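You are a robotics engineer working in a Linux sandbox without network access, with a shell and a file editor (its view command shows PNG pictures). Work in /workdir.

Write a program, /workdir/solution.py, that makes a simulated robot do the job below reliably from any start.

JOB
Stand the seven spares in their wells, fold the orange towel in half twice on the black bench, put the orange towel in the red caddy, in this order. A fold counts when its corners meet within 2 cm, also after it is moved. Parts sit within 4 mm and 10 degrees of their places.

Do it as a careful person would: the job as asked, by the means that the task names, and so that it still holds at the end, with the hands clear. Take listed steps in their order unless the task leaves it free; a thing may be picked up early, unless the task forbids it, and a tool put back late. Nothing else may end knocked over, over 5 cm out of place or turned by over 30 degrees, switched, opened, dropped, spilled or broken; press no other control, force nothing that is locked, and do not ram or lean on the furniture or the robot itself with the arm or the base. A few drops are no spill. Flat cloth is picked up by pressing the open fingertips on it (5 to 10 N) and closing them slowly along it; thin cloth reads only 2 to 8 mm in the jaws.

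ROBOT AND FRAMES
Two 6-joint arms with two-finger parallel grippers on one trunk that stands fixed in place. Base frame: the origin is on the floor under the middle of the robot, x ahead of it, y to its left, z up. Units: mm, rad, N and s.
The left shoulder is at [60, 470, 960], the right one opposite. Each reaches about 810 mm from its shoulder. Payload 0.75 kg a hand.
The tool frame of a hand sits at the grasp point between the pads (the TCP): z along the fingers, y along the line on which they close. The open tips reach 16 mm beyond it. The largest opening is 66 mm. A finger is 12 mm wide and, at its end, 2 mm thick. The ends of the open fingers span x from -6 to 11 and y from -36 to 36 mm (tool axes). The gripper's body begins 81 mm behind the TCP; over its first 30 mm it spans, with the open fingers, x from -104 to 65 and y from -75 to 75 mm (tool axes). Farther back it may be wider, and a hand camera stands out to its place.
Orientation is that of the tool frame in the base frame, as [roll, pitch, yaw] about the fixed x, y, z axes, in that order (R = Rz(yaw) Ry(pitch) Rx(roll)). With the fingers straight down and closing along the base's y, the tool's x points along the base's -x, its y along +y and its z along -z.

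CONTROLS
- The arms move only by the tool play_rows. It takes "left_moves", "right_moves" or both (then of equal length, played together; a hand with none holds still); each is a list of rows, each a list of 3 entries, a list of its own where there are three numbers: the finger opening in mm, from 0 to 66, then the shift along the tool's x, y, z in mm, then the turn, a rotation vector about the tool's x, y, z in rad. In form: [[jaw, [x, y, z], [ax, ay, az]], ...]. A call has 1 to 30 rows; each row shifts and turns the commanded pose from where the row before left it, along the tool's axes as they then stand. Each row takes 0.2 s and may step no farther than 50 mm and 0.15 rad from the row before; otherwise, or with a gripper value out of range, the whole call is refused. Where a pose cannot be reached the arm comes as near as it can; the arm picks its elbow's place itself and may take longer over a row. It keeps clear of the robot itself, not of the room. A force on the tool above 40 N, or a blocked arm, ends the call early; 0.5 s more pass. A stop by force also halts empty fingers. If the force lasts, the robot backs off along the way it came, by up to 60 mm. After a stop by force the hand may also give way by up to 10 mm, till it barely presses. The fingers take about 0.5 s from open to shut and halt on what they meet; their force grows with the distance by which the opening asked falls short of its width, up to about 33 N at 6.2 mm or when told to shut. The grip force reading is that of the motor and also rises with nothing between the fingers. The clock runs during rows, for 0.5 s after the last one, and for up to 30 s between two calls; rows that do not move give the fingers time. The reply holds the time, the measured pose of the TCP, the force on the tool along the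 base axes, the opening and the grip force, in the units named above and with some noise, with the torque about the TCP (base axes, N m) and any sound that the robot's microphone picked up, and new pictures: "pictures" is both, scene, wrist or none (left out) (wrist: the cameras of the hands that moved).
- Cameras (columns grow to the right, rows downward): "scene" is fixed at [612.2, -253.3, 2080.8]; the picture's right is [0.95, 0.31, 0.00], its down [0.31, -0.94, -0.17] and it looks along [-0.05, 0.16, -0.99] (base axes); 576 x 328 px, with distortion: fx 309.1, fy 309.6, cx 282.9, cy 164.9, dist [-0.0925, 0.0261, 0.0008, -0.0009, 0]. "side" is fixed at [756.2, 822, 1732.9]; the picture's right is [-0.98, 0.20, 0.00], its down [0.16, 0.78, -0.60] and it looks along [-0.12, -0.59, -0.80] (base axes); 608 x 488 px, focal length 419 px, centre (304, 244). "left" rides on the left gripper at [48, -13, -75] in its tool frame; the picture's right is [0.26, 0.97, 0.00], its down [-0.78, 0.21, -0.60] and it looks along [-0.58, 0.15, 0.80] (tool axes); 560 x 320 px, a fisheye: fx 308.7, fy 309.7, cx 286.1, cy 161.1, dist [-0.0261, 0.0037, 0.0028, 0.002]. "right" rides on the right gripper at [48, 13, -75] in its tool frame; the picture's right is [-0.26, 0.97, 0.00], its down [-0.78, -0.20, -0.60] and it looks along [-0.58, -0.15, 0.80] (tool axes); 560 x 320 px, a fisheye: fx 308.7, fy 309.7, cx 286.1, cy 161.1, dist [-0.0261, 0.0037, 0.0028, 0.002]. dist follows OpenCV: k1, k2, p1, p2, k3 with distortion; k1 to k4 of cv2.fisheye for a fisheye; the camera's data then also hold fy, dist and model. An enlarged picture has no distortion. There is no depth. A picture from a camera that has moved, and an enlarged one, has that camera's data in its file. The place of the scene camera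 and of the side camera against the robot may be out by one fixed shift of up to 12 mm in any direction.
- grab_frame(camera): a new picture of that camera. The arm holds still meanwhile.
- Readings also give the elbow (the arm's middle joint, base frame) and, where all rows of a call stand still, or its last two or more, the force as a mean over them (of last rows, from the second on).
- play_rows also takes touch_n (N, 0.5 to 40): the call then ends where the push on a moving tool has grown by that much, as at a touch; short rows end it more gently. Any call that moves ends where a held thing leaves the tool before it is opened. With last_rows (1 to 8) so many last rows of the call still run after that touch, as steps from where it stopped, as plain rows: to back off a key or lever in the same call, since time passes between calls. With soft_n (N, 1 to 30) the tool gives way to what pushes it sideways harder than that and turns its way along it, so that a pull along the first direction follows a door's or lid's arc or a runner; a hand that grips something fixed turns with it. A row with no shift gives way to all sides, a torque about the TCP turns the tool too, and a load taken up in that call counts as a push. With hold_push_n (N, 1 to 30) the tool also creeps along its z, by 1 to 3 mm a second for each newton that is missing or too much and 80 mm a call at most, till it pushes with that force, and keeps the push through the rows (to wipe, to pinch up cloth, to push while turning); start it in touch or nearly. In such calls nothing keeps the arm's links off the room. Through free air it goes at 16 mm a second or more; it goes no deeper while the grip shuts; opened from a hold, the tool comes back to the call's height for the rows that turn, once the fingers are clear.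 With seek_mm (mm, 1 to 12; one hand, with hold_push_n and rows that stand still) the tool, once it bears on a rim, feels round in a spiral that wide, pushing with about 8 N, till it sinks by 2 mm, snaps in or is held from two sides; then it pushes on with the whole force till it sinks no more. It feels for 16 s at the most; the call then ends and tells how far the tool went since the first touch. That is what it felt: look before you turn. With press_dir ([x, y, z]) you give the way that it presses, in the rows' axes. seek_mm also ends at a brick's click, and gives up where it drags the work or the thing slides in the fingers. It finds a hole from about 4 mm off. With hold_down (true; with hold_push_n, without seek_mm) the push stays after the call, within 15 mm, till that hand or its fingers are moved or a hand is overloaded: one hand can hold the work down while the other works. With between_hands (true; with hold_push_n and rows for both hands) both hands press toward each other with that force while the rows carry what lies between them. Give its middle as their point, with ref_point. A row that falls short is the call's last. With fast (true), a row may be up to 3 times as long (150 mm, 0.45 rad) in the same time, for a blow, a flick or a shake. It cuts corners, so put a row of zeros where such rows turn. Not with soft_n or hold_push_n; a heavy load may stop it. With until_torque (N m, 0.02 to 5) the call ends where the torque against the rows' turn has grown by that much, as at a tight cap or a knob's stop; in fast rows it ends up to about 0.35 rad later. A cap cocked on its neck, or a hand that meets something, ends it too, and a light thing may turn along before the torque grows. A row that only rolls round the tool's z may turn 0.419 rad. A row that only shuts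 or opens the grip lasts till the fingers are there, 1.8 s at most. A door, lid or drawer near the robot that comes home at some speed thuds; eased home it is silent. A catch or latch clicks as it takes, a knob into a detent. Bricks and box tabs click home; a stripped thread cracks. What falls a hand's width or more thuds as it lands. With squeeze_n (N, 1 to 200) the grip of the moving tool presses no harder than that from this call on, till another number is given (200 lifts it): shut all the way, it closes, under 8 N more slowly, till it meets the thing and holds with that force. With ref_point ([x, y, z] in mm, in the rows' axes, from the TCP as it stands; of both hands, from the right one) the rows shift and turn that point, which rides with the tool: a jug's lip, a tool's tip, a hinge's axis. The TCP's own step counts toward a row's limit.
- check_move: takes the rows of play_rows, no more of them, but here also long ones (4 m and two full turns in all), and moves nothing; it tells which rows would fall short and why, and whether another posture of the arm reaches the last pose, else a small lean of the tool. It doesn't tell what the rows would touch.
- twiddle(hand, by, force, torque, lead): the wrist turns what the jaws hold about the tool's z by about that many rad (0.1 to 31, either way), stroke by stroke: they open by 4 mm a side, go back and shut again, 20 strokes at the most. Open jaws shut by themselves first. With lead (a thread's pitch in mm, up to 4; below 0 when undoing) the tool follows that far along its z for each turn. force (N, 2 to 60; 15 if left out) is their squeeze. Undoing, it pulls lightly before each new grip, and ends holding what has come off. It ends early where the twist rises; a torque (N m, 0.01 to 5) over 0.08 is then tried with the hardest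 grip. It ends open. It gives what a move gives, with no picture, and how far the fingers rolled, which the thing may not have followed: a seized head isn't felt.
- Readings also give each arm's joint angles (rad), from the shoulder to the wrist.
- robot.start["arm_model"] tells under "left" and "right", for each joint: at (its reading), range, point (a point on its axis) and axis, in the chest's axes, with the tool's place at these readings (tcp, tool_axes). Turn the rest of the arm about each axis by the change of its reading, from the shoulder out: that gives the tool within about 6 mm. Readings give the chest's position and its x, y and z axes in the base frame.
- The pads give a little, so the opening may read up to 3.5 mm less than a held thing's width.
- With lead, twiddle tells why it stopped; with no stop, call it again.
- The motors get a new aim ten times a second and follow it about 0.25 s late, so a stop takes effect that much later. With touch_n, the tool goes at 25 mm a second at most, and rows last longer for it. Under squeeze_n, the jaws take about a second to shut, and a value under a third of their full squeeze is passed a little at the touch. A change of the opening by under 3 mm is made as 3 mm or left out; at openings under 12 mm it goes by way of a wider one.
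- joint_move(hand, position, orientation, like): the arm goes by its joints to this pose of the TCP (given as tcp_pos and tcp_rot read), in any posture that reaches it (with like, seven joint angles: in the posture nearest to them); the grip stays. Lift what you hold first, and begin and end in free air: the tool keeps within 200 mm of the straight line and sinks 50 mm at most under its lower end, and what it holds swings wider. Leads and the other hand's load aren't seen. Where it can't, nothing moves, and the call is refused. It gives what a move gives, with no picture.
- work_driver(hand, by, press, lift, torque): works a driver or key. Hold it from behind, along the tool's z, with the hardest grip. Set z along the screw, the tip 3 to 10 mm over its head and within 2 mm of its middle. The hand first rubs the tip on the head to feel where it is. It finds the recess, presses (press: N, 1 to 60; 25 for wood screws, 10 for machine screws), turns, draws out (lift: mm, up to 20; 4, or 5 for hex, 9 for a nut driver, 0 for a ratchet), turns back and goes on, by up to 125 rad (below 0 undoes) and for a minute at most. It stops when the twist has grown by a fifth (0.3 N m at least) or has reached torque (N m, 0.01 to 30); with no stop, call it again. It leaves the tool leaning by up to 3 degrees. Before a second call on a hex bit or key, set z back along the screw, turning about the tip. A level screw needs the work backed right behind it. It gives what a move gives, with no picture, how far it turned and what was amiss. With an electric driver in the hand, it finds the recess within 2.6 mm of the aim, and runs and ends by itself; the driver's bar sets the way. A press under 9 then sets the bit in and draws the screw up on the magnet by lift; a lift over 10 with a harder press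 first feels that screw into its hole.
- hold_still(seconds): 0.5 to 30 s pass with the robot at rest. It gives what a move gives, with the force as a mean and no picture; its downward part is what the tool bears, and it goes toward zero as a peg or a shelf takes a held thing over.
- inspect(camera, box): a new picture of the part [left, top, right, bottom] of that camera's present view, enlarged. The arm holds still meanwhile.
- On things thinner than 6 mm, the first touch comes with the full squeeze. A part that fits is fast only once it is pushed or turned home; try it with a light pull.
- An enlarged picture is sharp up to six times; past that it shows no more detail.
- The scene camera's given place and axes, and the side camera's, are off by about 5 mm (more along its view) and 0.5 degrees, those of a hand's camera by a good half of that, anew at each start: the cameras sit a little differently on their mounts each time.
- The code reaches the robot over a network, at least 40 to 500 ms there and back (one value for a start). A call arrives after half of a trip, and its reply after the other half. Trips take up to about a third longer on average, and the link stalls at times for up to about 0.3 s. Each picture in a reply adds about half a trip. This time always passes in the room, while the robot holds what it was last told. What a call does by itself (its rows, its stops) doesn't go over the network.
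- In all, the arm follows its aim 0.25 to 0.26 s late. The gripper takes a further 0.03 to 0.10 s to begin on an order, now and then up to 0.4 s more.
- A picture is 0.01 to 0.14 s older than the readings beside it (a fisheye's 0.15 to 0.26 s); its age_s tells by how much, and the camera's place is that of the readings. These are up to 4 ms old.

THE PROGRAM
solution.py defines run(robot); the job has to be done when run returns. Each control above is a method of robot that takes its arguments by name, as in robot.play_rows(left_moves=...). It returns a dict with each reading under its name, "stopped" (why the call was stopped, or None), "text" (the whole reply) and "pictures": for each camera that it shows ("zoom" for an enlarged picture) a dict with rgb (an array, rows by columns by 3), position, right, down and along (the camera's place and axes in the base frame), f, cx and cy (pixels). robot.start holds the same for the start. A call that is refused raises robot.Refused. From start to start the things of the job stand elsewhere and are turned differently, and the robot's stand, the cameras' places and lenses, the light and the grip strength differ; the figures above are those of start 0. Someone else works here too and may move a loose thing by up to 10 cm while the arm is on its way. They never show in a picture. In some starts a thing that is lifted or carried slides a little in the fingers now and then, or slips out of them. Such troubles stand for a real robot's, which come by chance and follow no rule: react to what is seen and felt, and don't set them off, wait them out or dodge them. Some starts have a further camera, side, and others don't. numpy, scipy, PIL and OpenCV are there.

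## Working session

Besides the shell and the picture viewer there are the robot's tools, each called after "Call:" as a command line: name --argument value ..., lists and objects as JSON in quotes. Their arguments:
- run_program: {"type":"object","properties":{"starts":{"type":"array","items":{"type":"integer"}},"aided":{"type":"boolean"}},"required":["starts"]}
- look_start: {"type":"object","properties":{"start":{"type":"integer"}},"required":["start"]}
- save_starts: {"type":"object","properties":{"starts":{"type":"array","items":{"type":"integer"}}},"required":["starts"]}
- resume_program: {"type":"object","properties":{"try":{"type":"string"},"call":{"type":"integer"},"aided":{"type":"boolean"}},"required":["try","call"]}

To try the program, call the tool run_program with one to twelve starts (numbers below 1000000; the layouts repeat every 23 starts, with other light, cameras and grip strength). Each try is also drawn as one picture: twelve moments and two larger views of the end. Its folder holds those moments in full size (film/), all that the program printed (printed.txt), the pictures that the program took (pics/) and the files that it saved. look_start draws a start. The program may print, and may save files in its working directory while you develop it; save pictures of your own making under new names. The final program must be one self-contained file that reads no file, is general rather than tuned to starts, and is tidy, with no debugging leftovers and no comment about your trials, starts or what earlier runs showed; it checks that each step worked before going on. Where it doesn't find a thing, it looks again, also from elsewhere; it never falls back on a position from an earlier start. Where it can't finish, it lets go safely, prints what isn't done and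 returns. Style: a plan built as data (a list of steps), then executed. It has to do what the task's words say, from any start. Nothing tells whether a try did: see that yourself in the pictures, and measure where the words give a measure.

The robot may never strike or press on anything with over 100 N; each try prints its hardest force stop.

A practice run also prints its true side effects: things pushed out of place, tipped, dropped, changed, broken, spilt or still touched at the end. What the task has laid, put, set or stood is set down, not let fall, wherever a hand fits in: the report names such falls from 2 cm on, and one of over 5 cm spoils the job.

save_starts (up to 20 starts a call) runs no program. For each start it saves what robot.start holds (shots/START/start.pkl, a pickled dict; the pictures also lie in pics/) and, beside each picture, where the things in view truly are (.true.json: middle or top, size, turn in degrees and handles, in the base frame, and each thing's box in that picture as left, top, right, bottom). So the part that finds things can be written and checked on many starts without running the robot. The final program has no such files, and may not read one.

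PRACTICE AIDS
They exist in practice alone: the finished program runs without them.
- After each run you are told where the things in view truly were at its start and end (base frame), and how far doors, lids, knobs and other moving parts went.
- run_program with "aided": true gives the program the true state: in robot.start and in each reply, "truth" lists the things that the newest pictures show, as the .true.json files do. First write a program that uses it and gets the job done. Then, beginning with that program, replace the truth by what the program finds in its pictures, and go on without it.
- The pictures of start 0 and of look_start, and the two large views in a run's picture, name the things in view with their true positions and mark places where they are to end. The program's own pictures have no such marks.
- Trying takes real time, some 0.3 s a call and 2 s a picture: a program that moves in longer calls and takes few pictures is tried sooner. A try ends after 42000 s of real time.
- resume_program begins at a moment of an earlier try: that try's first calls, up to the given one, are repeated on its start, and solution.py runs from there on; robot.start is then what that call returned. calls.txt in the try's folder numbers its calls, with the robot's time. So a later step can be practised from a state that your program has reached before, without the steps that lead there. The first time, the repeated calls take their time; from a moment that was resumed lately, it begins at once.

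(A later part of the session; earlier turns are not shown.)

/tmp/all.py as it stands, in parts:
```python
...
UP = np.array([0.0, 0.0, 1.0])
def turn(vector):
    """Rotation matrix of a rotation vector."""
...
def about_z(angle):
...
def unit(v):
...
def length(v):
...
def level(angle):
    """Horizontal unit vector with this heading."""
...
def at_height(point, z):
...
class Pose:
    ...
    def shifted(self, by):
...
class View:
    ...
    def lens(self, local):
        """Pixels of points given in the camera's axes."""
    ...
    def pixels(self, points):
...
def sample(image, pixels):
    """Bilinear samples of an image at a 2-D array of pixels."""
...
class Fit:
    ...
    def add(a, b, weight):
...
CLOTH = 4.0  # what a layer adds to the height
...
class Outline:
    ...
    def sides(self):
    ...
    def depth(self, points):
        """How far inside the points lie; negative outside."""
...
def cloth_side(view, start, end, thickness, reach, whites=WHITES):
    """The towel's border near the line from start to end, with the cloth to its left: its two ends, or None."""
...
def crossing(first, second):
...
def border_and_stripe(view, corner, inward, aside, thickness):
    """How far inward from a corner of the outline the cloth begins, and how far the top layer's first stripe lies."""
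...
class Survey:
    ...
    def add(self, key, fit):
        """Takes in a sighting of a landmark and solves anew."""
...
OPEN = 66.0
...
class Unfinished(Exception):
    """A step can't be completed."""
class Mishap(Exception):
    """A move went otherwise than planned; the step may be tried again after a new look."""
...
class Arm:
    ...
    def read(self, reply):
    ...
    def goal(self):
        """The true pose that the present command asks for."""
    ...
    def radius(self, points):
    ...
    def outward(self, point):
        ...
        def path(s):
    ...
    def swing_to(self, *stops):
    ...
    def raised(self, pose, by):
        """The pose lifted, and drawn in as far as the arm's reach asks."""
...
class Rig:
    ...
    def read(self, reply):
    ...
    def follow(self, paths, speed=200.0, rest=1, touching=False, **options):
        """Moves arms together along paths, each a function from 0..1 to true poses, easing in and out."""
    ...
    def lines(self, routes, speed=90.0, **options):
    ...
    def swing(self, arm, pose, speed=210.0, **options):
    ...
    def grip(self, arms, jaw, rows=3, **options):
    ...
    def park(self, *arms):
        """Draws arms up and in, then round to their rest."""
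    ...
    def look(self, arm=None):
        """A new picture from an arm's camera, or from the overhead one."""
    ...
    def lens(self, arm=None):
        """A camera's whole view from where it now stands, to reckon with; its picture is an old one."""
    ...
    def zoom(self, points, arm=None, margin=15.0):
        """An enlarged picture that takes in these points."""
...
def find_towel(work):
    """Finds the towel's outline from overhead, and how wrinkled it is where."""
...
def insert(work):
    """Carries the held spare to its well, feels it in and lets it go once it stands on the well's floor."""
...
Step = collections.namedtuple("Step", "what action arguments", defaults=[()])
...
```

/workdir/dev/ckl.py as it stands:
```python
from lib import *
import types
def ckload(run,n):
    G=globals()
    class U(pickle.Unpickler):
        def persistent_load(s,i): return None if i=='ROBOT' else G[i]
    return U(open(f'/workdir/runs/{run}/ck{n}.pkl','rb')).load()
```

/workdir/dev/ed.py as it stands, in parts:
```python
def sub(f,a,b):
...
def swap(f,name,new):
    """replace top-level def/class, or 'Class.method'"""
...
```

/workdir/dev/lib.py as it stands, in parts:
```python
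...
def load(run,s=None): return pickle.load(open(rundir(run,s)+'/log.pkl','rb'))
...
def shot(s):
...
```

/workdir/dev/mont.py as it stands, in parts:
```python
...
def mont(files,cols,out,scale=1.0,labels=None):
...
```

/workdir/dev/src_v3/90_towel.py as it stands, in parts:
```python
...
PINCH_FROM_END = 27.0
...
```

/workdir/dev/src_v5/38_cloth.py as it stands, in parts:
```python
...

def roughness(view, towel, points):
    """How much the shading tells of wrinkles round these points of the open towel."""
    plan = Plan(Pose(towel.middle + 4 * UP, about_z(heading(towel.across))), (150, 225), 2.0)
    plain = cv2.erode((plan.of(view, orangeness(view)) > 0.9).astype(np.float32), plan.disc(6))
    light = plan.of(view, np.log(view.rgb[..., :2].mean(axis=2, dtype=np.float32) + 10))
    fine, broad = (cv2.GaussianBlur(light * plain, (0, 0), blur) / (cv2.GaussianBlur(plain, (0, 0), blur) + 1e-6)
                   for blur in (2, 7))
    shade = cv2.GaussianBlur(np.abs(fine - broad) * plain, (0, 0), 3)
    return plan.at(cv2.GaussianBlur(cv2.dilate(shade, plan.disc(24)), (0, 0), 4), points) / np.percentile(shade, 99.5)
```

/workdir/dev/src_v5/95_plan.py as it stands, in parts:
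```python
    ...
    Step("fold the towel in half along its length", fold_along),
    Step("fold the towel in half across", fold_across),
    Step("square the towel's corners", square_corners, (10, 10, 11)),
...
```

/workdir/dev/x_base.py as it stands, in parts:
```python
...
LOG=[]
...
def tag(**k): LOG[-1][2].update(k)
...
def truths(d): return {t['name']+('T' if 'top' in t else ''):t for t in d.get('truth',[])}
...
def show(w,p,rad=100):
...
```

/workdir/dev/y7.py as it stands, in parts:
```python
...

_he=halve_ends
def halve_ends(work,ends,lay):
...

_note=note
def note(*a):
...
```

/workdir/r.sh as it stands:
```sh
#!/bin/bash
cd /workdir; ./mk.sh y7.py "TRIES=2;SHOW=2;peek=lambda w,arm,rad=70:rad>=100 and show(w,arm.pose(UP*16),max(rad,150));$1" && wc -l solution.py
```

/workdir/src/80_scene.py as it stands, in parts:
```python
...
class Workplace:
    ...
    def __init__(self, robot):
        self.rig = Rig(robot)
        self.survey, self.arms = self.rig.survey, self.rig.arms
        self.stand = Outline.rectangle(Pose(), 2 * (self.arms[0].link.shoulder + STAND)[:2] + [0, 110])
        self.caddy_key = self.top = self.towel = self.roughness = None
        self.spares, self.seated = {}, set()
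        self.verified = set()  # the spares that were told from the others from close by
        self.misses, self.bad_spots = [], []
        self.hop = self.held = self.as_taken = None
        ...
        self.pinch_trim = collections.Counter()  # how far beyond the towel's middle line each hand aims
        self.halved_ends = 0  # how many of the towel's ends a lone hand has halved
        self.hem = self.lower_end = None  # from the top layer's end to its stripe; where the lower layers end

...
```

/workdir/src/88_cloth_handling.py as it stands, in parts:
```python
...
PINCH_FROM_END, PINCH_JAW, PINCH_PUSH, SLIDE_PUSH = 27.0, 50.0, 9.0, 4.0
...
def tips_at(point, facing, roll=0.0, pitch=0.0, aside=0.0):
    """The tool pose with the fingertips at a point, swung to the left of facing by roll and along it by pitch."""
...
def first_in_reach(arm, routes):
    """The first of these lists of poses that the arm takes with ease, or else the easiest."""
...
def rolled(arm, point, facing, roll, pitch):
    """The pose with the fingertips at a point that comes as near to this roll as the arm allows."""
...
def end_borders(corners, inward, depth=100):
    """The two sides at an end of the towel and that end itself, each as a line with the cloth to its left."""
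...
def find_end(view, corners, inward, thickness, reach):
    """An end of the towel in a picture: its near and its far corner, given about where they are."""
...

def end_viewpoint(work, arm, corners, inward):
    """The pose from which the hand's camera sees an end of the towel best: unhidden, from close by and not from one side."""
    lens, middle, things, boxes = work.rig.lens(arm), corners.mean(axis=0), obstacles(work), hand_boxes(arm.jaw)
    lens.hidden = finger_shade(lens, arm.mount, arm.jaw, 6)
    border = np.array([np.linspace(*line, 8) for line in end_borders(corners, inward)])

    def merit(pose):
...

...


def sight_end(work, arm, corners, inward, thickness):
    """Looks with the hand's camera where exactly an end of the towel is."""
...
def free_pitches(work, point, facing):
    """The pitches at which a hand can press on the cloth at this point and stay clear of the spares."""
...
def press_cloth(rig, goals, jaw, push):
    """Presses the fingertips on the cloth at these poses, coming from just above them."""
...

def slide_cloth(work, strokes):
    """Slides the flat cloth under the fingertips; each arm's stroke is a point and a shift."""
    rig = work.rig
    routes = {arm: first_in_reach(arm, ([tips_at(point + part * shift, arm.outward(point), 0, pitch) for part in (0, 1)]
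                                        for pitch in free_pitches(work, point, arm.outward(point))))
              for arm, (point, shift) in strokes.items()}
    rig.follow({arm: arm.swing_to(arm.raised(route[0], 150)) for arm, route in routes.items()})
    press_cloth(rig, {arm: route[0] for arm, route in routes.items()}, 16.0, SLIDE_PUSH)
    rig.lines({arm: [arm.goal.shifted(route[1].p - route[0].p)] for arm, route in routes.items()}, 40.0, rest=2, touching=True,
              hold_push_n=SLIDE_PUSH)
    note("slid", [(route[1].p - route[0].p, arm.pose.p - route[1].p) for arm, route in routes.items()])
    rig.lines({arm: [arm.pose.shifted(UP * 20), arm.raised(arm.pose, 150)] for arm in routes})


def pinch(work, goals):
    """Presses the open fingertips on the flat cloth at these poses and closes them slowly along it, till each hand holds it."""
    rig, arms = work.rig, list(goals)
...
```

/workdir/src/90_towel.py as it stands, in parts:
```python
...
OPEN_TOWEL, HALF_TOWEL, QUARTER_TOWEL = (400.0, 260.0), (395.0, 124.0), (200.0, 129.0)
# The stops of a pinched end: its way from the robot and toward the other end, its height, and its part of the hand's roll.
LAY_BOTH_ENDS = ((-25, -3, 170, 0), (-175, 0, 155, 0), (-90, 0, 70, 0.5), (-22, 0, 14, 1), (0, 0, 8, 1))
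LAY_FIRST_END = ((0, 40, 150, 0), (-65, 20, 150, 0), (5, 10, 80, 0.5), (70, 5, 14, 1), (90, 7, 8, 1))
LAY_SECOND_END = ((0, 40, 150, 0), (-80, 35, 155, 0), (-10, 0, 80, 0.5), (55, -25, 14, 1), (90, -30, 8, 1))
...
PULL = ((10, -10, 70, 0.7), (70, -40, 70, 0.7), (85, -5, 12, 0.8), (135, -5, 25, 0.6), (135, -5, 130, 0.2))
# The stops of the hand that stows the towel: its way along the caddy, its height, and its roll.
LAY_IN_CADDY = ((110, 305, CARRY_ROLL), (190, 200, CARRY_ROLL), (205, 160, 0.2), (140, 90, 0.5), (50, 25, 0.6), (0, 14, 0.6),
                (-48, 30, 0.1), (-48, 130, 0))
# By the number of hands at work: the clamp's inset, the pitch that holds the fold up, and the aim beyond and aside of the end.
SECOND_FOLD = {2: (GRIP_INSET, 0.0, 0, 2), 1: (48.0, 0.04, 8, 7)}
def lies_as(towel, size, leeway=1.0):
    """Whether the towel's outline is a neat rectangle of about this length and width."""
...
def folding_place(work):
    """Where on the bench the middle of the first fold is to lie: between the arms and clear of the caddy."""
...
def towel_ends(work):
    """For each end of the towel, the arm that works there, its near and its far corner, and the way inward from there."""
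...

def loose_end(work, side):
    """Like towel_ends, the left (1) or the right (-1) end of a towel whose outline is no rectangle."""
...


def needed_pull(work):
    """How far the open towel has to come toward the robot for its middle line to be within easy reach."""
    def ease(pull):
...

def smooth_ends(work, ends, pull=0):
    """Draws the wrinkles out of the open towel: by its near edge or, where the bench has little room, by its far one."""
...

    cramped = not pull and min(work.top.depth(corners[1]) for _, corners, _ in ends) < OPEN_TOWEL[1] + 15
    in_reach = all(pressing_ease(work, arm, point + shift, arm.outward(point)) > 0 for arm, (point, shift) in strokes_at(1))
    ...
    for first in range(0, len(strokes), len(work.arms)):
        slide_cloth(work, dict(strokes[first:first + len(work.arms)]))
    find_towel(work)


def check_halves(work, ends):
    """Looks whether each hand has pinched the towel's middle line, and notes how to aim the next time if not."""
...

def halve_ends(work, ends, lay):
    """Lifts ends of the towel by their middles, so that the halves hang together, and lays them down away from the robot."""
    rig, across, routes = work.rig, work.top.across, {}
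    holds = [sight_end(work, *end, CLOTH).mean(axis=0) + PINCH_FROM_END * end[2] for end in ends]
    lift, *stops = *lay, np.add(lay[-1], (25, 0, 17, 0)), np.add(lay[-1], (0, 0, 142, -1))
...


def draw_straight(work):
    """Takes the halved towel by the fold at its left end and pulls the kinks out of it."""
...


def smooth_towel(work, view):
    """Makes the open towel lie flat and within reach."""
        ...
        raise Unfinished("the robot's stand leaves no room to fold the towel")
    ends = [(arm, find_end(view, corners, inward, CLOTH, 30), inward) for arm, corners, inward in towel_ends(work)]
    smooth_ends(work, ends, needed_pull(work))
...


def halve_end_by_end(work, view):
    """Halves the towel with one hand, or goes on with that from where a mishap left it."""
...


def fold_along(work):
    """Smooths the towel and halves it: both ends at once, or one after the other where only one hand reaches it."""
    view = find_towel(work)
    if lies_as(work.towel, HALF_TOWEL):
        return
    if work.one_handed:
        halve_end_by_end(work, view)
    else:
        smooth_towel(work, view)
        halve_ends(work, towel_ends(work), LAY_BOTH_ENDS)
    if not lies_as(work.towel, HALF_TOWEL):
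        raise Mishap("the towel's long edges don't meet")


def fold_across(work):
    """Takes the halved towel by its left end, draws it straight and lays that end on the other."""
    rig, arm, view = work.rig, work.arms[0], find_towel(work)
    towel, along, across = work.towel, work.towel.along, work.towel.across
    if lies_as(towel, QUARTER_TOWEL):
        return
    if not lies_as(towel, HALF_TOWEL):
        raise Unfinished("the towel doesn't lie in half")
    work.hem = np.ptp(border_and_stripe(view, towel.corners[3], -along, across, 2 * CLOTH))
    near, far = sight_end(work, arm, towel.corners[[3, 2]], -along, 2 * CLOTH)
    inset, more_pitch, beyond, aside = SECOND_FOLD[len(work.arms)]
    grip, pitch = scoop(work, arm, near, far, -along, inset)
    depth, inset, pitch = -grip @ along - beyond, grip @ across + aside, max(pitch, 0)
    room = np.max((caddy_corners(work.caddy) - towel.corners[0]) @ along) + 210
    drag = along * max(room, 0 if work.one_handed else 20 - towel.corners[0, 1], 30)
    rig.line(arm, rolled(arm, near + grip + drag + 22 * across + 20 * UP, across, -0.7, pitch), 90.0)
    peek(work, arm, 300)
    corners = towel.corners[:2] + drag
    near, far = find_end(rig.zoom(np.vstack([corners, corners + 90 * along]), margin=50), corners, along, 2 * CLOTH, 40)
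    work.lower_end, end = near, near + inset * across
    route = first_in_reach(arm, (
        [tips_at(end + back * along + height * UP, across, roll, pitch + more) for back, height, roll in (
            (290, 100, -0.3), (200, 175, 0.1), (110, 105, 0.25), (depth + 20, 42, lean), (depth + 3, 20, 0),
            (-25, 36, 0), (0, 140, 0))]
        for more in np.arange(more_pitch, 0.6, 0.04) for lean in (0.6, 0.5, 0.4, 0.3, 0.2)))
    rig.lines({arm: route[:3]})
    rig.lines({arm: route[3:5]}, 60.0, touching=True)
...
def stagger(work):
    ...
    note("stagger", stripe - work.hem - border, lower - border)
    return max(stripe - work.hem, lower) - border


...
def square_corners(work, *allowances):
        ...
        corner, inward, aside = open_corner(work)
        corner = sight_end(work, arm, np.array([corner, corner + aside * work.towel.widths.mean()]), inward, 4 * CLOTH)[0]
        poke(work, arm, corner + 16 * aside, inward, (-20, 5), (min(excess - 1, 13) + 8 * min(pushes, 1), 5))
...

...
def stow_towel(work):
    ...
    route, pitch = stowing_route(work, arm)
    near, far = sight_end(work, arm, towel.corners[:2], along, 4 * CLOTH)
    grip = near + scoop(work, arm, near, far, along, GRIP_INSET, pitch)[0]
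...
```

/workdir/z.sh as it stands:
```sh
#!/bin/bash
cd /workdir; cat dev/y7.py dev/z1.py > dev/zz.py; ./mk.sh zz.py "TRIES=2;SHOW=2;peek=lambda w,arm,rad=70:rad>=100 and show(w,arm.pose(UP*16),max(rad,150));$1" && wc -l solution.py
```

Call:
save_starts --starts '[296,319,320,342,343,365,366,388,389,411,412,434,435,457,458,480,481,503,504,526]'

```text
shots/296: start.pkl, pics/000_scene.true.json, pics/000_right.true.json, pics/000_left.true.json, pics/000_side.true.json
shots/319: start.pkl, pics/000_scene.true.json, pics/000_right.true.json, pics/000_left.true.json, pics/000_side.true.json
shots/320: start.pkl, pics/000_scene.true.json, pics/000_right.true.json, pics/000_left.true.json, pics/000_side.true.json
shots/342: start.pkl, pics/000_scene.true.json, pics/000_right.true.json, pics/000_left.true.json, pics/000_side.true.json
shots/343: start.pkl, pics/000_scene.true.json, pics/000_right.true.json, pics/000_left.true.json, pics/000_side.true.json
shots/365: start.pkl, pics/000_scene.true.json, pics/000_right.true.json, pics/000_left.true.json, pics/000_side.true.json
shots/366: start.pkl, pics/000_scene.true.json, pics/000_right.true.json, pics/000_left.true.json, pics/000_side.true.json
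shots/388: start.pkl, pics/000_scene.true.json, pics/000_right.true.json, pics/000_left.true.json, pics/000_side.true.json
shots/389: start.pkl, pics/000_scene.true.json, pics/000_right.true.json, pics/000_left.true.json, pics/000_side.true.json
shots/411: start.pkl, pics/000_scene.true.json, pics/000_right.true.json, pics/000_left.true.json, pics/000_side.true.json
shots/412: start.pkl, pics/000_scene.true.json, pics/000_right.true.json, pics/000_left.true.json, pics/000_side.true.json
shots/434: start.pkl, pics/000_scene.true.json, pics/000_right.true.json, pics/000_left.true.json, pics/000_side.true.json
shots/435: start.pkl, pics/000_scene.true.json, pics/000_right.true.json, pics/000_left.true.json, pics/000_side.true.json
shots/457: start.pkl, pics/000_scene.true.json, pics/000_right.true.json, pics/000_left.true.json, pics/000_side.true.json
shots/458: start.pkl, pics/000_scene.true.json, pics/000_right.true.json, pics/000_left.true.json, pics/000_side.true.json
shots/480: start.pkl, pics/000_scene.true.json, pics/000_right.true.json, pics/000_left.true.json, pics/000_side.true.json
shots/481: start.pkl, pics/000_scene.true.json, pics/000_right.true.json, pics/000_left.true.json, pics/000_side.true.json
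shots/503: start.pkl, pics/000_scene.true.json, pics/000_right.true.json, pics/000_left.true.json, pics/000_side.true.json
shots/504: start.pkl, pics/000_scene.true.json, pics/000_right.true.json, pics/000_left.true.json, pics/000_side.true.json
shots/526: start.pkl, pics/000_scene.true.json, pics/000_right.true.json, pics/000_left.true.json, pics/000_side.true.json
```

```bash
cd /workdir/dev && sed -n '40,70p' lib.py; cat > t103.py <<'E'
from lib import *
import collections
R=collections.defaultdict(list)
for s in sorted(map(int,os.listdir('/workdir/shots'))):
    T=shot(s); T=T[1] if isinstance(T,tuple) else T
    b=T.get('black benchT'); R[s%23].append((s,round(b['yaw']+90) if b else None))
for k in sorted(R): print(k,len(R[k]),[x for x in R[k] if x[1] is None or abs(x[1])>14] if k<20 else R[k])
E
python3 t103.py
```

```text
            for t in json.load(open(f))['things']: T.setdefault(t['name']+('T' if 'top' in t else ''),t)
    return pickle.load(open(f'/workdir/shots/{s}/start.pkl','rb')),T
D26=[23,25,26,28,30,31,33,35,36,38]
def otruth(o): return {t['name']+('T' if 'top' in t else ''):t for t in o.get('truth',[])}
def gauge(L):
    """true frame -> program's frame, by the caddy"""
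    C=[o for n,k,o in L if 'caddy' in o][0]['caddy']; T=truths(L); t=tcaddy(T); return Pose(C[0]-t.p)
def starts(run): return sorted(int(d.split('start')[-1]) for d in glob.glob(f'/workdir/runs/{int(run):03d}_*'))
def numbered(L):
    n=-1
    for nm,k,o in L:
        n+=nm!='check_move'; yield n,nm,k,o
def crop(v,P,size=160,im=None,pad=50):
    px=v.pixels(P); w=int(min(np.ptp(px,axis=0).max()+pad,400))
    return cv2.resize(cv2.getRectSubPix(v.rgb[...,::-1].copy() if im is None else im,(w,w),tuple(map(float,np.clip((px.max(0)+px.min(0))/2,0,v.size-1)))),(size,size),interpolation=cv2.INTER_AREA)
def mosaics(L):
    grp=[]
    for n,nm,k,o in numbered(L+[('end',{},{})]):
        if nm=='inspect' and k['camera']=='scene' and o.get('what') in(None,'tile') and o.get('bench'): grp.append(o)
        elif grp:
            T={}
            for g in grp: T.update(otruth(g))
            yield n-1,grp,T; grp=[]
def disc(c,r,step):
    g=np.arange(-r,r+.1,step); return c+np.array([(x,y,0) for x in g for y in g if x*x+y*y<=r*r])
def stance_of(t): return 'standing' if t['tilt']<20 else 'lying' if 70<t['tilt']<110 else 'upside down' if t['tilt']>160 else None
def rawview(run,s,n):
    f=glob.glob(rundir(run,s)+'/pics/%03d_*.png'%n)[0]; p=json.load(open(f[:-3]+'json')); p=p['camera'] if isinstance(p.get('camera'),dict) else p; p['rgb']=cv2.imread(f)[...,::-1].copy(); v=View(p); v.hidden=None; v.source=("scene",); return v
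def rawbench(run,s):
    fs=sorted(glob.glob(rundir(run,s)+'/pics/*.png')); ns=[int(os.path.basename(f).split('_')[0]) for f in fs if 'scene' in f]; n=[k for k in ns if k>0][0]
    v=rawview(run,s,n); rough=spot_caddy(v)[0]; z=rawview(run,s,n+1); ray=np.append(unit(rough.p-z.pose.p),np.zeros(3))
0 7 []
1 8 []
2 7 []
3 7 []
4 8 []
5 6 []
6 7 []
7 6 []
8 7 []
9 7 []
10 7 []
11 8 []
12 8 []
13 8 []
14 9 []
15 8 []
16 8 []
17 7 []
18 8 []
19 7 []
20 17 [(20, -2), (112, -2), (296, 43), (319, 43), (342, 43), (365, -2), (388, -2), (411, -2), (434, -2), (457, -2), (480, 43), (503, -2), (526, -2), (1009, -2), (1032, -2), (1055, -2), (1078, -2)]
21 27 [(21, -48), (44, -48), (67, -3), (90, -3), (113, -3), (136, -48), (159, -48), (182, -3), (251, -3), (274, -48), (320, -48), (343, -48), (366, -3), (389, -48), (412, -3), (435, -3), (458, -3), (481, -3), (504, -3), (1010, -3), (1033, -3), (1056, -48), (1079, 87), (1102, -3), (1125, -3), (1148, -48), (1171, -3)]
22 7 [(22, 1), (114, 1), (275, 1), (1011, 1), (1034, 1), (1057, 1), (1080, 1)]
```

```bash
cd /workdir/dev && python3 - <<'E'
from lib import *
ims=[cv2.imread(f'/workdir/shots/{s}/pics/000_scene.png') for s in (342,343,1079)]
mont(ims,3,'/workdir/view/a.png')
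for s in (342,343,1079): print(s,shot(s)[1]['orange towel']['own_corners'],shot(s)[1]['red caddyT']['top'],shot(s)[1]['black benchT']['top'])
from ckl import ckload
w=ckload('130_start319',23); arm=w.arms[0]
for r in range(60,700,40): print(r,[round(arm.ease(tips_at(at_height(arm.link.shoulder+r*level(0),w.bench+h),level(0),0,0)),2) for h in (4,50,90,150)])
print(arm.link.limits)
E
```

```text
342 [[461.0, 223.0, 748.0], [633.0, 408.0, 750.0], [341.0, 678.0, 748.0], [175.0, 499.0, 748.0]] [704.0, 121.0, 749.0] [533.0, 503.0, 745.0]
343 [[216.0, -754.0, 745.0], [398.0, -928.0, 747.0], [673.0, -639.0, 745.0], [497.0, -471.0, 745.0]] [134.0, -1003.0, 746.0] [518.0, -836.0, 742.0]
1079 [[480.0, 681.0, 753.0], [474.0, 933.0, 755.0], [76.0, 923.0, 753.0], [81.0, 680.0, 753.0]] [714.0, 799.0, 754.0] [325.0, 953.0, 750.0]
60 [-0.15, -0.09, 0.02, 0.2]
100 [-0.02, 0.02, 0.1, 0.26]
140 [0.04, 0.15, 0.21, 0.35]
180 [0.11, 0.28, 0.33, 0.45]
220 [0.18, 0.4, 0.46, 0.57]
260 [0.25, 0.44, 0.6, 0.69]
300 [0.33, 0.49, 0.63, 0.83]
340 [0.4, 0.55, 0.68, 0.87]
380 [0.49, 0.61, 0.73, 0.92]
420 [0.54, 0.64, 0.72, 0.81]
460 [0.44, 0.53, 0.6, 0.68]
500 [0.33, 0.42, 0.48, 0.55]
540 [0.21, 0.28, 0.33, 0.37]
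580 [0.03, 0.09, 0.1, -0.02]
620 [-0.22, -0.24, -0.29, -0.41]
660 [-0.62, -0.64, -0.69, -0.8]
[[-3.05  3.05]
 [-1.82  1.22]
 [ 0.03  3.11]
 [-3.05  3.05]
 [-1.83  2.2 ]
 [-3.05  3.05]]
```

View /workdir/view/a.png

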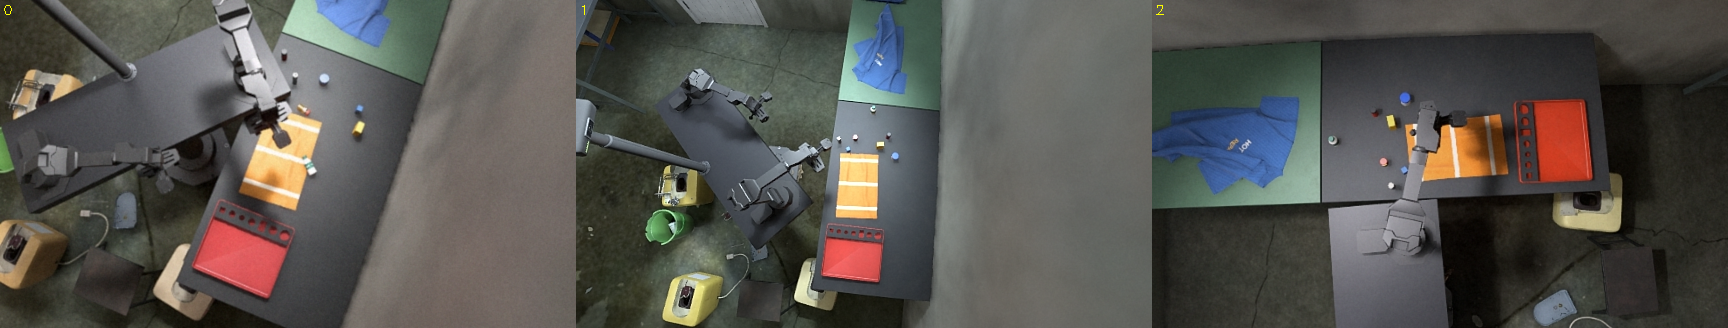

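```bash
cd /workdir && for d in runs/094_start296 runs/095_start296 runs/098_start296 runs/098_start1079 runs/113_start1079 runs/128_start319; do echo == $d; grep -B1 -E "STEP fold the towel in half along" $d/notes.txt | cut -c1-80; tail -2 $d/notes.txt | cut -c1-160; wc -l < $d/calls.txt; done; grep -n -E "inspect" runs/125_start319/calls.txt | sed -n '95,135p' | awk '{printf "%s ", $1}' | cut -c1-600; cat dev/hv.py; cat dev/hx.py
```

```text
== runs/094_start296
442
== runs/095_start296
== runs/098_start296
[365] seat lamp carton True 0.52 1.00 0.91 [ 0.8 -0.1 -0.8 -0.5  0.4 -0.6]
[365] CHECKPOINT 365 21s
365
== runs/098_start1079
[350] seat lamp carton True 0.49 1.00 0.73 [ 0.6 -0.1 -0.3 -0.6 -0.  -1. ]
[350] CHECKPOINT 350 22s
350
== runs/113_start1079
[422] CHECKPOINT 422 148s
[422] STEP fold the towel in half along its length
[611] MISHAP fold the towel in half along its length the towel isn't where it was seen
[611] UNFINISHED it went wrong 10 times
611
== runs/128_start319
<run_path>.Unfinished: it went wrong 2 times

636
572:572 574:574 576:576 578:578 580:580 582:582 
"""collects the overhead views of the halved and of the open towel"""
from lib import *
D=pickle.load(open('halves.pkl','rb')) if os.path.exists('halves.pkl') else {}
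for d in sorted(glob.glob('/workdir/runs/*')):
    b=os.path.basename(d); n=int(b[:3])
    if b in D or not(n in(63,75,113,119) or n>=131) or n in(136,137) or not os.path.exists(d+'/log.pkl'): continue
    D[b]=[]; seen=set()
    for nm,k,o in pickle.load(open(d+'/log.pkl','rb')):
        t=otruth(o).get('orange towel')
        if t and k.get('camera')=='scene' and nm=='inspect' and o.get('what') in('towel','show','end') and (.45<t['lies_open']<.6 or t['lies_open']>.985) and str(t['own_corners']) not in seen and 'corners' in o and len(o['corners'])==4:
            seen.add(str(t['own_corners'])); D[b].append(o)
pickle.dump(D,open('halves.pkl','wb')); print(sum(map(len,D.values())))
from lib import *
D=pickle.load(open('halves.pkl','rb')); ims=[];lab=[]
for b,O in D.items():
    if not int(sys.argv[1])<=int(b[:3])<=int(sys.argv[2]): continue
    for o in [o for o in O if otruth(o)['orange towel']['lies_open']<.9][-1:]:
        t=otruth(o)['orange towel']; c=np.array(t['own_corners']); v=lview(o); T=Outline(o['corners'])
        for ij,inward in(([0,1],T.along),([3,2],-T.along)):
            lo,hi=sorted(c[ij],key=lambda p:p[2])
            g=T.corners[ij[0]]+np.arange(-12,88,.55)[:,None,None]*inward+np.arange(-12,60,.55)[:,None]*T.across+7*UP
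            im=sample(v.rgb.astype(np.float32),v.pixels(g)); l=np.log(im+10).sum(2); l=np.clip(128+400*(l-np.median(l[35:80,40:])),0,255).astype(np.uint8)
            ims.append(cv2.cvtColor(l,cv2.COLOR_GRAY2BGR)); lab.append('%s %d,%d'%(b[:3],(hi-lo)@T.across,(hi-lo)@inward))
mont(ims,12,'/workdir/view/a.png',labels=lab)grep: runs/094_start296/notes.txt: No such file or directory
tail: cannot open 'runs/094_start296/notes.txt' for reading: No such file or directory
grep: runs/095_start296/notes.txt: No such file or directory
tail: cannot open 'runs/095_start296/notes.txt' for reading: No such file or directory
bash: runs/095_start296/calls.txt: No such file or directory
```

```bash
cd /workdir && cat dev/sh3.py | head -30; python3 dev/sh3.py 138:274:0:999 139:274:0:999 140:274:0:999 show 330; grep -h -E "REL|turned|slid" runs/13[89]_*/notes.txt runs/140*/notes.txt | cut -c1-100
```

```text
"""sh3.py run:start:a:b ... [cams]  : 'show' pictures of several runs"""
from lib import *
ims=[];lab=[]
args=[a for a in sys.argv[1:] if ':' in a]; opt=[a for a in sys.argv[1:] if ':' not in a]
W=int(opt[1]) if opt[1:] else 400
for a in args:
    run,s,lo,hi=a.split(':'); L=load(run,s)
    for n,nm,k,o in numbered(L):
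        if int(lo)<=n<=int(hi) and o['pictures'] and nm!='start' and (o.get('what')=='show' if not opt or opt[0]=='show' else k.get('camera') in opt[0]):
            im=dec(list(o['pictures'].values())[0])['rgb'][...,::-1]; f=min(W/im.shape[1],W*.7/im.shape[0]); ims.append(cv2.resize(im,None,fx=f,fy=f,interpolation=cv2.INTER_AREA)); lab.append(f"{run}/{s} {n} {k.get('camera')}")
print(len(ims)); mont(ims[:30],1600//W,'/workdir/view/a.png',labels=lab)
9
[332] turned -5.17 260.34 -2.41
[352] REL R [242.7  71.5] L [14.4 -5.1] len 398 395
[353] turned 32.70 242.65 71.48
[372] REL R [-12.   13.5] L [-10.7 -17.6] len 397 366
[381] slid [20.  5.  0.] [ 0.1 -1.1 -0.2]
[383] REL R [-12.   13.4] L [ 0.7 -2.1] len 398 383
[392] slid [ -1. -18.   0.] [ 1.6  0.  -0.1]
[394] REL R [-3.5  3.5] L [ 0.7 -2.1] len 398 392
[332] turned 2.01 258.80 -3.21
[352] REL R [32.9  5.3] L [244.2 -65.9] len 397 389
[353] turned -35.85 244.22 65.90
[375] REL R [21.4 12.4] L [ -3.7 -10.6] len 397 375
[384] slid [-24.   6.   0.] [ 5.7 -1.6 -1.8]
[386] REL R [16.3  7.7] L [ -2.2 -10.6] len 399 381
[395] slid [-17.   6.   0.] [ 4.7 -1.9 -1.6]
[397] REL R [16.2  6.6] L [ -2.  -10.6] len 398 381
[405] slid [-16.   7.   0.] [ 3.4 -1.7 -0.8]
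[407] REL R [7.7 5.1] L [ -2.  -10.6] len 398 383
[414] slid [9. 6. 0.] [ 1.7  1.  -0.1]
[416] REL R [9.1 7.9] L [-1.4 -0. ] len 398 390
[332] turned -5.17 260.34 -2.41
[353] REL R [242.6  72.9] L [15.7 -3.6] len 398 394
[354] turned 32.95 242.59 72.90
[375] REL R [2.1 2.1] L [ -9.9 -15.6] len 397 380
[384] slid [18.  4.  0.] [-2.2 -3.3  0.2]
[386] REL R [2.8 2.8] L [-0.7 -5. ] len 399 391
```

View /workdir/view/a.png

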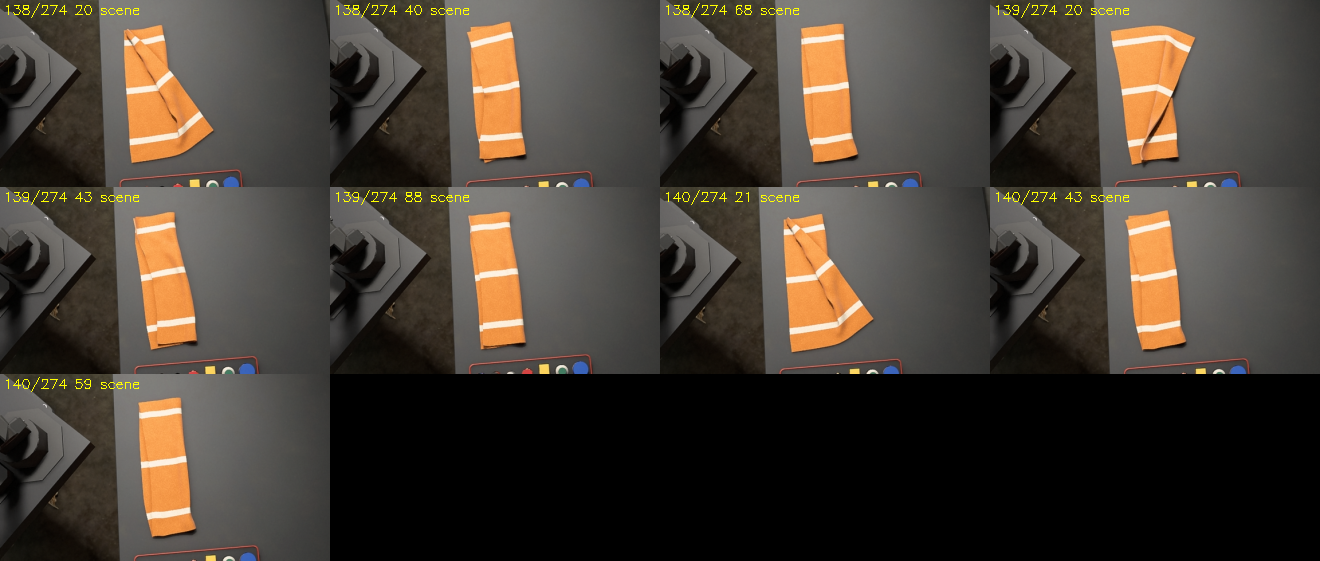

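```bash
cd /workdir && grep -h TRUE runs/131*/notes.txt | head -3 | cut -c1-100; for r in 138 139 140; do echo $r; grep -h -E "TRUE" runs/${r}_*/notes.txt | cut -c1-90; done; cd dev; python3 hx.py 138 142; python3 - <<'E'
import pickle
D=pickle.load(open('/workdir/dev/halves.pkl','rb')); print({k:len(v) for k,v in D.items()})
E
```

```text
[313] TRUE ((68 -889 1) (250 -1063 3) (525 -773 1) (349 -605 1)) 0.97 gaps (252 243 400 400 471 469)
[330] TRUE ((63 -880 1) (248 -1061 4) (525 -773 1) (335 -595 1)) 1.00 gaps (259 260 400 394 474 474)
[333] TRUE ((63 -880 1) (248 -1061 4) (525 -773 1) (335 -595 1)) 1.00 gaps (259 260 400 394 474 474)
138
[351] TRUE ((65 -881 1) (282 -1011 4) (364 -625 31) (358 -611 1)) 0.66 gaps (253 15 395 39
[371] TRUE ((78 -893 1) (79 -875 6) (338 -616 12) (358 -611 1)) 0.51 gaps (18 21 366 397 3
[399] TRUE ((78 -893 1) (78 -888 8) (358 -613 10) (359 -611 1)) 0.52 gaps (5 2 392 398 396
139
[351] TRUE ((72 -891 1) (100 -909 32) (475 -807 1) (337 -595 1)) 0.67 gaps (33 253 389 397
[374] TRUE ((72 -891 1) (96 -897 14) (339 -611 24) (349 -606 1)) 0.52 gaps (25 11 375 397 
[419] TRUE ((61 -883 1) (73 -884 14) (346 -605 18) (347 -606 1)) 0.51 gaps (12 1 390 398 3
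140
[352] TRUE ((65 -881 1) (283 -1010 3) (366 -625 32) (358 -611 1)) 0.66 gaps (253 16 394 39
[374] TRUE ((77 -892 1) (80 -892 7) (340 -615 11) (358 -611 1)) 0.52 gaps (3 18 380 397 38
[390] TRUE ((77 -892 1) (81 -892 8) (356 -614 9) (360 -611 1)) 0.51 gaps (4 5 391 399 394 
{'090_start274': 0, '131_start274': 2, '132_start274': 0, '133_start274': 0, '134_start274': 0, '135_start274': 3, '138_start274': 2, '139_start274': 2, '140_start274': 2, '141_start287': 0, '142_start287': 2, '063_start127': 0, '063_start131': 0, '063_start138': 0, '063_start140': 0, '063_start141': 0, '063_start146': 0, '063_start147': 0, '063_start149': 0, '063_start47': 0, '063_start5': 0, '075_start165': 2, '113_start1056': 2, '113_start1079': 2, '113_start1148': 3, '113_start136': 2, '113_start159': 2, '113_start44': 2, '119_start1056': 2, '119_start1148': 2, '119_start136': 2, '119_start159': 2, '119_start274': 2, '119_start44': 3}
```

```bash
cd /workdir && cp -r src dev/src_v6 && python3 - <<'E'
import sys; sys.path.insert(0,'dev')
from ed import *
swap('88','find_end','''
def find_corners(view, borders, thickness, reach):
    """The corners at which an end of the towel meets its sides, in a picture; borders tells about where these lie."""
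    *sides, end = edges = [cloth_side(view, *line, thickness, reach) for line in borders]
    if None in edges:
        raise Mishap("the towel isn't where it was seen")
    found = np.array([crossing(side, end) for side in sides])
    tag(what="end", corners=found)
    note("end", view.source[0], found[:, :2].ravel(), (found - [crossing(b, borders[-1]) for b in borders[:-1]])[:, :2].ravel())
    return found
''')
sub('88','''def end_viewpoint(work, arm, corners, inward):''','''def end_viewpoint(work, arm, borders):''')
sub('88','''work.rig.lens(arm), corners.mean(axis=0), obstacles''','''work.rig.lens(arm), np.mean(borders[-1], axis=0), obstacles''')
sub('88','''    border = np.array([np.linspace(*line, 8) for line in end_borders(corners, inward)])''','''    border, inward = np.array([np.linspace(*line, 8) for line in borders]), np.cross(UP, unit(borders[-1][1] - middle))''')
swap('88','sight_end','''
def sight_corners(work, arm, borders, thickness):
    """Looks with the hand's camera where exactly the corners at an end of the towel are."""
    rig, arm.jaw = work.rig, OPEN
    rig.park(*[other for other in rig.arms if other is not arm])
    rig.swing(arm, end_viewpoint(work, arm, borders), rest=2)
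    return find_corners(rig.look(arm), borders, thickness, 16)
''')
swap('88','slide_cloth','''
def slide_cloth(work, strokes):
    """Slides the cloth, or its top layer, under the fingertips; each arm's stroke is a point and a shift."""
    rig = work.rig
    starts = {arm: first_in_reach(arm, ([tips_at(point + part * shift, arm.outward(point), 0, pitch) for part in (0, 1)]
                                        for pitch in free_pitches(work, point, arm.outward(point))))[0]
              for arm, (point, shift) in strokes.items()}
    rig.follow({arm: arm.swing_to(arm.raised(start, 150)) for arm, start in starts.items()})
    press_cloth(rig, starts, 16.0, SLIDE_PUSH)
    ends = {arm: arm.pose.p + shift for arm, (_, shift) in strokes.items()}
    for _ in range(2):
        rig.lines({arm: [arm.goal.shifted(at_height(end - arm.pose.p, 0))] for arm, end in ends.items()}, 40.0, rest=2,
                  touching=True, hold_push_n=SLIDE_PUSH)
    note("slid", [(strokes[arm][1], arm.pose.p - end) for arm, end in ends.items()])
    rig.lines({arm: [arm.pose.shifted(UP * 20), arm.raised(arm.pose, 150)] for arm in strokes})
''')
s=open('src/90_towel.py').read()
a=s.index('LAY_FIRST_END ='); b=s.index('# The stops of the hand that stows')
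s=s[:a]+'''# The stops of the left and of the right far corner: its way from the near corner across and inward, its height, and its turn.
LAY_CORNERS = (((200, 20, 55, 0), (140, 16, 90, 0), (95, 14, 60, 0), (62, 14, 18, 0)),
               ((200, 95, 55, 0.4), (135, 70, 95, 0), (85, 40, 60, 0), (42, 18, 18, 0)))
'''+s[b:]
open('src/90_towel.py','w').write(s)
swap('90','loose_end','')
swap('90','draw_straight','')
swap('90','halve_ends','''
def halve_by_ends(work):
    """Lifts both ends of the towel by their middles, so that the halves hang together, and lays them down away from the robot."""
    rig, across, ends, routes = work.rig, work.top.across, towel_ends(work), {}
    holds = [sight_corners(work, arm, end_borders(corners, inward), CLOTH).mean(axis=0) + PINCH_FROM_END * inward
             for arm, corners, inward in ends]
    for (arm, _, inward), hold, sign in zip(ends, holds, (-1, 1)):
        facing = sign * work.top.along
        place = folding_place(work) - facing * (length(holds[0] - holds[1]) / 2 + 5)
        routes[arm] = first_in_reach(arm, (
            [tips_at(hold + rise, inward, 0, pitch) for rise in (CLOTH * UP, 170 * UP - 25 * across - 3 * inward)]
            + [tips_at(place + ahead * across + height * UP, facing, sign * min(roll * part, roll), pitch)
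               for ahead, height, part in LAY_ENDS]
            for pitch in free_pitches(work, hold + CLOTH * UP, inward) for roll in np.arange(0.6, -0.41, -0.1)))
    pinch(work, {arm: route[0].shifted(work.pinch_trim[arm.name] * across) for arm, route in routes.items()})
    check_halves(work, ends)
    rig.lines({arm: route[1:2] for arm, route in routes.items()})
    rig.lines({arm: route[2:3] for arm, route in routes.items()})
    show(work, work.towel.middle, 300)
    rig.lines({arm: route[3:-2] for arm, route in routes.items()}, touching=True)
    rig.grip(list(routes), 20.0)
    rig.lines({arm: route[-2:] for arm, route in routes.items()})
    find_towel(work)


def turn_corner_over(work, sign, stops):
    """Pinches the far corner at the towel's left (-1) or right (1) end, unless it is folded, and lays it on the near one."""
    rig, arm, spots, top = work.rig, work.arms[0], work.towel.spots, work.top
    other, near, far = (spots[np.argmax(spots @ (ahead * top.across + sign * inward * top.along))]
                        for ahead, inward in ((-1, 1), (-1, -1), (2, -1)))
    if length(far - near) < 0.75 * OPEN_TOWEL[1]:
        return
    inward, across = unit(other - near), sign * np.cross(unit(other - near), UP)
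    bisector = unit(spots[np.linalg.norm(spots - far, axis=1) < 45].mean(axis=0) - far)
    side, end = (about_z(angle) @ bisector for angle in (-sign * math.pi / 4, sign * math.pi / 4))
    far, = sight_corners(work, arm, end_borders((far + 60 * end, far), side, 60)[1:], CLOTH)
    pinch(work, {arm: rolled(arm, far + 20 * side + 12 * end + CLOTH * UP, side, 0, 0)})
    route = [rolled(arm, near + ahead * across + back * inward + height * UP, about_z(sign * yaw) @ inward, 0, 0)
             for ahead, back, height, yaw in (*stops, *np.add(stops[-1], [(-30, 0, 12, 0), (-30, 0, 112, 0)]))]
    for pose in route[:-2]:
        rig.line(arm, pose, 70.0, touching=True)
    rig.grip([arm], 24.0)
    rig.lines({arm: route[-2:]})
    find_towel(work)


def drag_into_the_clear(work):
    """Slides the open towel, by as little as will do, to where a lone hand reaches its corners and keeps off the robot's stand."""
    arm, top, towel = work.arms[0], work.top, work.towel
    rim = np.concatenate([np.linspace(*side, 8) for side in towel.sides()])

    def cost(shift):
        lacks = work.stand.depth(rim + shift) + 80, arm.radius(rim + shift) - 650, 10 - top.depth(rim + shift)
        return length(shift) + 10 * max(np.max(lacks), 0)

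    shift = min((ahead * top.across + aside * top.along for ahead in range(-150, 300, 10) for aside in range(0, 200, 10)), key=cost)
    note("drag", shift)
    if length(shift) > 25:
        line = towel.middle + np.arange(250)[:, None] * unit(shift)
        slide_cloth(work, {arm: (line[towel.depth(line) > 25][-1] + CLOTH * UP, shift)})
''')
swap('90','smooth_towel','''
def smooth_towel(work):
    """Makes the open towel lie flat and within reach, and notes how far from each end its first stripe lies."""
    view = find_towel(work)
    if abs(work.towel.length - OPEN_TOWEL[0]) > 30 or work.towel.widths.min() < 170:
        raise Unfinished("the towel doesn't lie open")
    if work.one_handed:
        drag_into_the_clear(work)
        view = find_towel(work)
    smooth_ends(work, [(arm, find_corners(view, end_borders(corners, inward), CLOTH, 30), inward)
                       for arm, corners, inward in towel_ends(work)])
    view = find_towel(work)
    if not lies_as(work.towel, OPEN_TOWEL, 1 + work.attempt / 3):
        raise Mishap("the towel doesn't lie flat")
    work.hems = [np.ptp(border_and_stripe(view, corners[0], inward, work.towel.across, CLOTH))
                 for _, corners, inward in towel_ends(work)]
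    note("hems", work.hems)
''')
swap('90','halve_end_by_end','')
sub('90','''def smooth_ends(work, ends, pull=0):''','''def smooth_ends(work, ends):''')
sub('90','''    cramped = not pull and''','''    pull = needed_pull(work)
    cramped = not pull and''')
sub('90','''        slide_cloth(work, dict(strokes[first:first + len(work.arms)]))
    find_towel(work)
''','''        slide_cloth(work, dict(strokes[first:first + len(work.arms)]))
''')
swap('90','fold_along','''
def fold_along(work):
    """Smooths the towel and halves it: both ends at once, or corner by corner where only one hand reaches it."""
    find_towel(work)
    if lies_as(work.towel, HALF_TOWEL, 2):
        return
    if not work.turned_corners:
        smooth_towel(work)
    if work.one_handed:
        for sign, stops in zip((-1, 1), LAY_CORNERS):
            turn_corner_over(work, sign, stops)
            work.turned_corners = True
    else:
        halve_by_ends(work)
    if not lies_as(work.towel, HALF_TOWEL, 2):
        raise Mishap("the towel's long edges don't meet")


def mismatches(work):
    """Looks how far the upper corner at each end of the halved towel falls short of the lower one: across and along."""
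    view, across = find_towel(work), work.towel.across
    for (_, corners, inward), hem in zip(towel_ends(work), work.hems):
        corner = find_corners(view, end_borders((corners[0], corners[0] + 60 * across), inward, 45)[::2], 2 * CLOTH, 25)[0]
        short = uncovered(view, corner, inward, across)
        border, stripe = border_and_stripe(view, corner + short * across, inward, across, 2 * CLOTH)
        yield short, 1.25 * (stripe - hem - border)


def match_corners(work):
    """Slides the upper layer of the halved towel till its corners lie on the lower ones."""
    for _ in range(5):
        (left_across, left_along), (right_across, right_along) = mismatches(work)
        note("mismatch", left_across, left_along, right_across, right_along)
        errors = [(left_across, max(left_along - LEAD, 0)), (right_across, max(right_along, 0) + max(LEAD - left_along, 0))]
        (short, inside), (arm, corners, inward) = max(zip(errors, towel_ends(work)), key=lambda end: length(end[0]))
        if math.hypot(short, inside) < 7:
            break
        error = short * work.towel.across + inside * inward
        slide_cloth(work, {arm: (corners[0] + error + 22 * (work.towel.across + inward) + 2 * CLOTH * UP, -error)})
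''')
sub('90','''# By the number of hands at work''','''LEAD = 5.0  # how far toward the right end the upper half is to lie, as the second fold makes it stand out at the left one
# By the number of hands at work''')
sub('90','''    rig, arm, view = work.rig, work.arms[0], find_towel(work)
''','''    rig, arm = work.rig, work.arms[0]
    find_towel(work)
''')
sub('90','''    work.hem = np.ptp(border_and_stripe(view, towel.corners[3], -along, across, 2 * CLOTH))
''','')
sub('90','''    if not lies_as(towel, HALF_TOWEL):''','''    if not lies_as(towel, HALF_TOWEL, 2):''')
sub('90','sight_end(work, arm, towel.corners[[3, 2]], -along, 2 * CLOTH)','sight_corners(work, arm, end_borders(towel.corners[[3, 2]], -along), 2 * CLOTH)')
sub('90','''    near, far = find_end(rig.zoom(np.vstack([corners, corners + 90 * along]), margin=50), corners, along, 2 * CLOTH, 40)''','''    view = rig.zoom(np.vstack([corners, corners + 90 * along]), margin=50)
    near = find_corners(view, end_borders(corners, along), 2 * CLOTH, 40)[0]''')
sub('90','''        corner = sight_end(work, arm, np.array([corner, corner + aside * work.towel.widths.mean()]), inward, 4 * CLOTH)[0]''','''        corner = sight_corners(work, arm, end_borders((corner, corner + aside * work.towel.widths.mean()), inward), 4 * CLOTH)[0]''')
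sub('90','sight_end(work, arm, towel.corners[:2], along, 4 * CLOTH)','sight_corners(work, arm, end_borders(towel.corners[:2], along), 4 * CLOTH)')
s=open('src/90_towel.py').read().replace('work.hem ','work.hems[0] ').replace('work.hem,','work.hems[0],').replace("# The stops of a pinched end: its way from the robot and toward the other end, its height,","# The stops of both pinched ends: their way from the robot, their height,").replace("and its part of the hand's roll.","and their part of the hands' roll.").replace('LAY_BOTH_ENDS = ((-25, -3, 170, 0), (-175, 0, 155, 0), (-90, 0, 70, 0.5), (-22, 0, 14, 1), (0, 0, 8, 1))','LAY_ENDS = ((-175, 155, 0), (-90, 70, 0.5), (-22, 14, 1), (0, 8, 1), (25, 25, 1), (0, 150, 0))')
open('src/90_towel.py','w').write(s)
sub('80','''        self.halved_ends = 0  # how many of the towel's ends a lone hand has halved
        self.hem = self.lower_end = None  # from the top layer's end to its stripe; where the lower layers end''','''        self.turned_corners = False  # whether a lone hand has begun to halve the towel
        self.hems = None  # how far from the towel's left and right end its first stripe lies
        self.lower_end = None  # where the lower layers of the twice folded towel end''')
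sub('38','''def roughness(view''','''def uncovered(view, corner, inward, aside):
    """How far aside from a corner of the halved towel the upper layer begins, as a step in the shading tells."""
    ways = np.arange(3, 50, 0.5)
    grid = corner + ways[:, None] * aside + np.arange(12, 34)[:, None, None] * inward + UP * 2 * CLOTH
    light = sample(np.log(view.rgb.astype(np.float32) + 10).sum(axis=2), view.pixels(grid))
    steps = np.abs(np.median(ndimage.gaussian_filter1d(light, 2, axis=1, order=1, mode="nearest"), axis=0))
    note("uncovered", ways[np.argmax(steps)], steps.max() * 100, np.median(steps) * 100)
    return float(ways[np.argmax(steps)]) if steps.max() > 0.02 else 0.0


def roughness(view''')
sub('95','''    Step("fold the towel in half across"''','''    Step("match the halved towel's corners", match_corners),
    Step("fold the towel in half across"''')
s=open('dev/y7.py').read(); a=s.index('_he=halve_ends'); b=s.index('_note=note')
s=s[:a]+'''_mm=mismatches
def mismatches(w):
    R=list(_mm(w)); t=truths(LOG[-1][2]).get('orange towel')
    if t:
        c=np.array(t['own_corners']); out=[]
        for ij,inward in(([3,2],-w.towel.along),([0,1],w.towel.along)):
            lo,hi=c[ij] if w.one_handed else c[ij[::-1]]; out+=[(hi-lo)@w.towel.across,(hi-lo)@inward]
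        note('REL true',np.round(out),'seen',np.round(np.ravel(R))); tag(hems=w.hems,rel=out,corners=w.towel.corners,what='show')
    return R
'''+s[b:]; open('dev/y7.py','w').write(s)
E
./r.sh "RESUME=('098_start296',365,11);TRIES=1;UPTO=15;show=lambda *a:0"
```

```text
3035 solution.py
```

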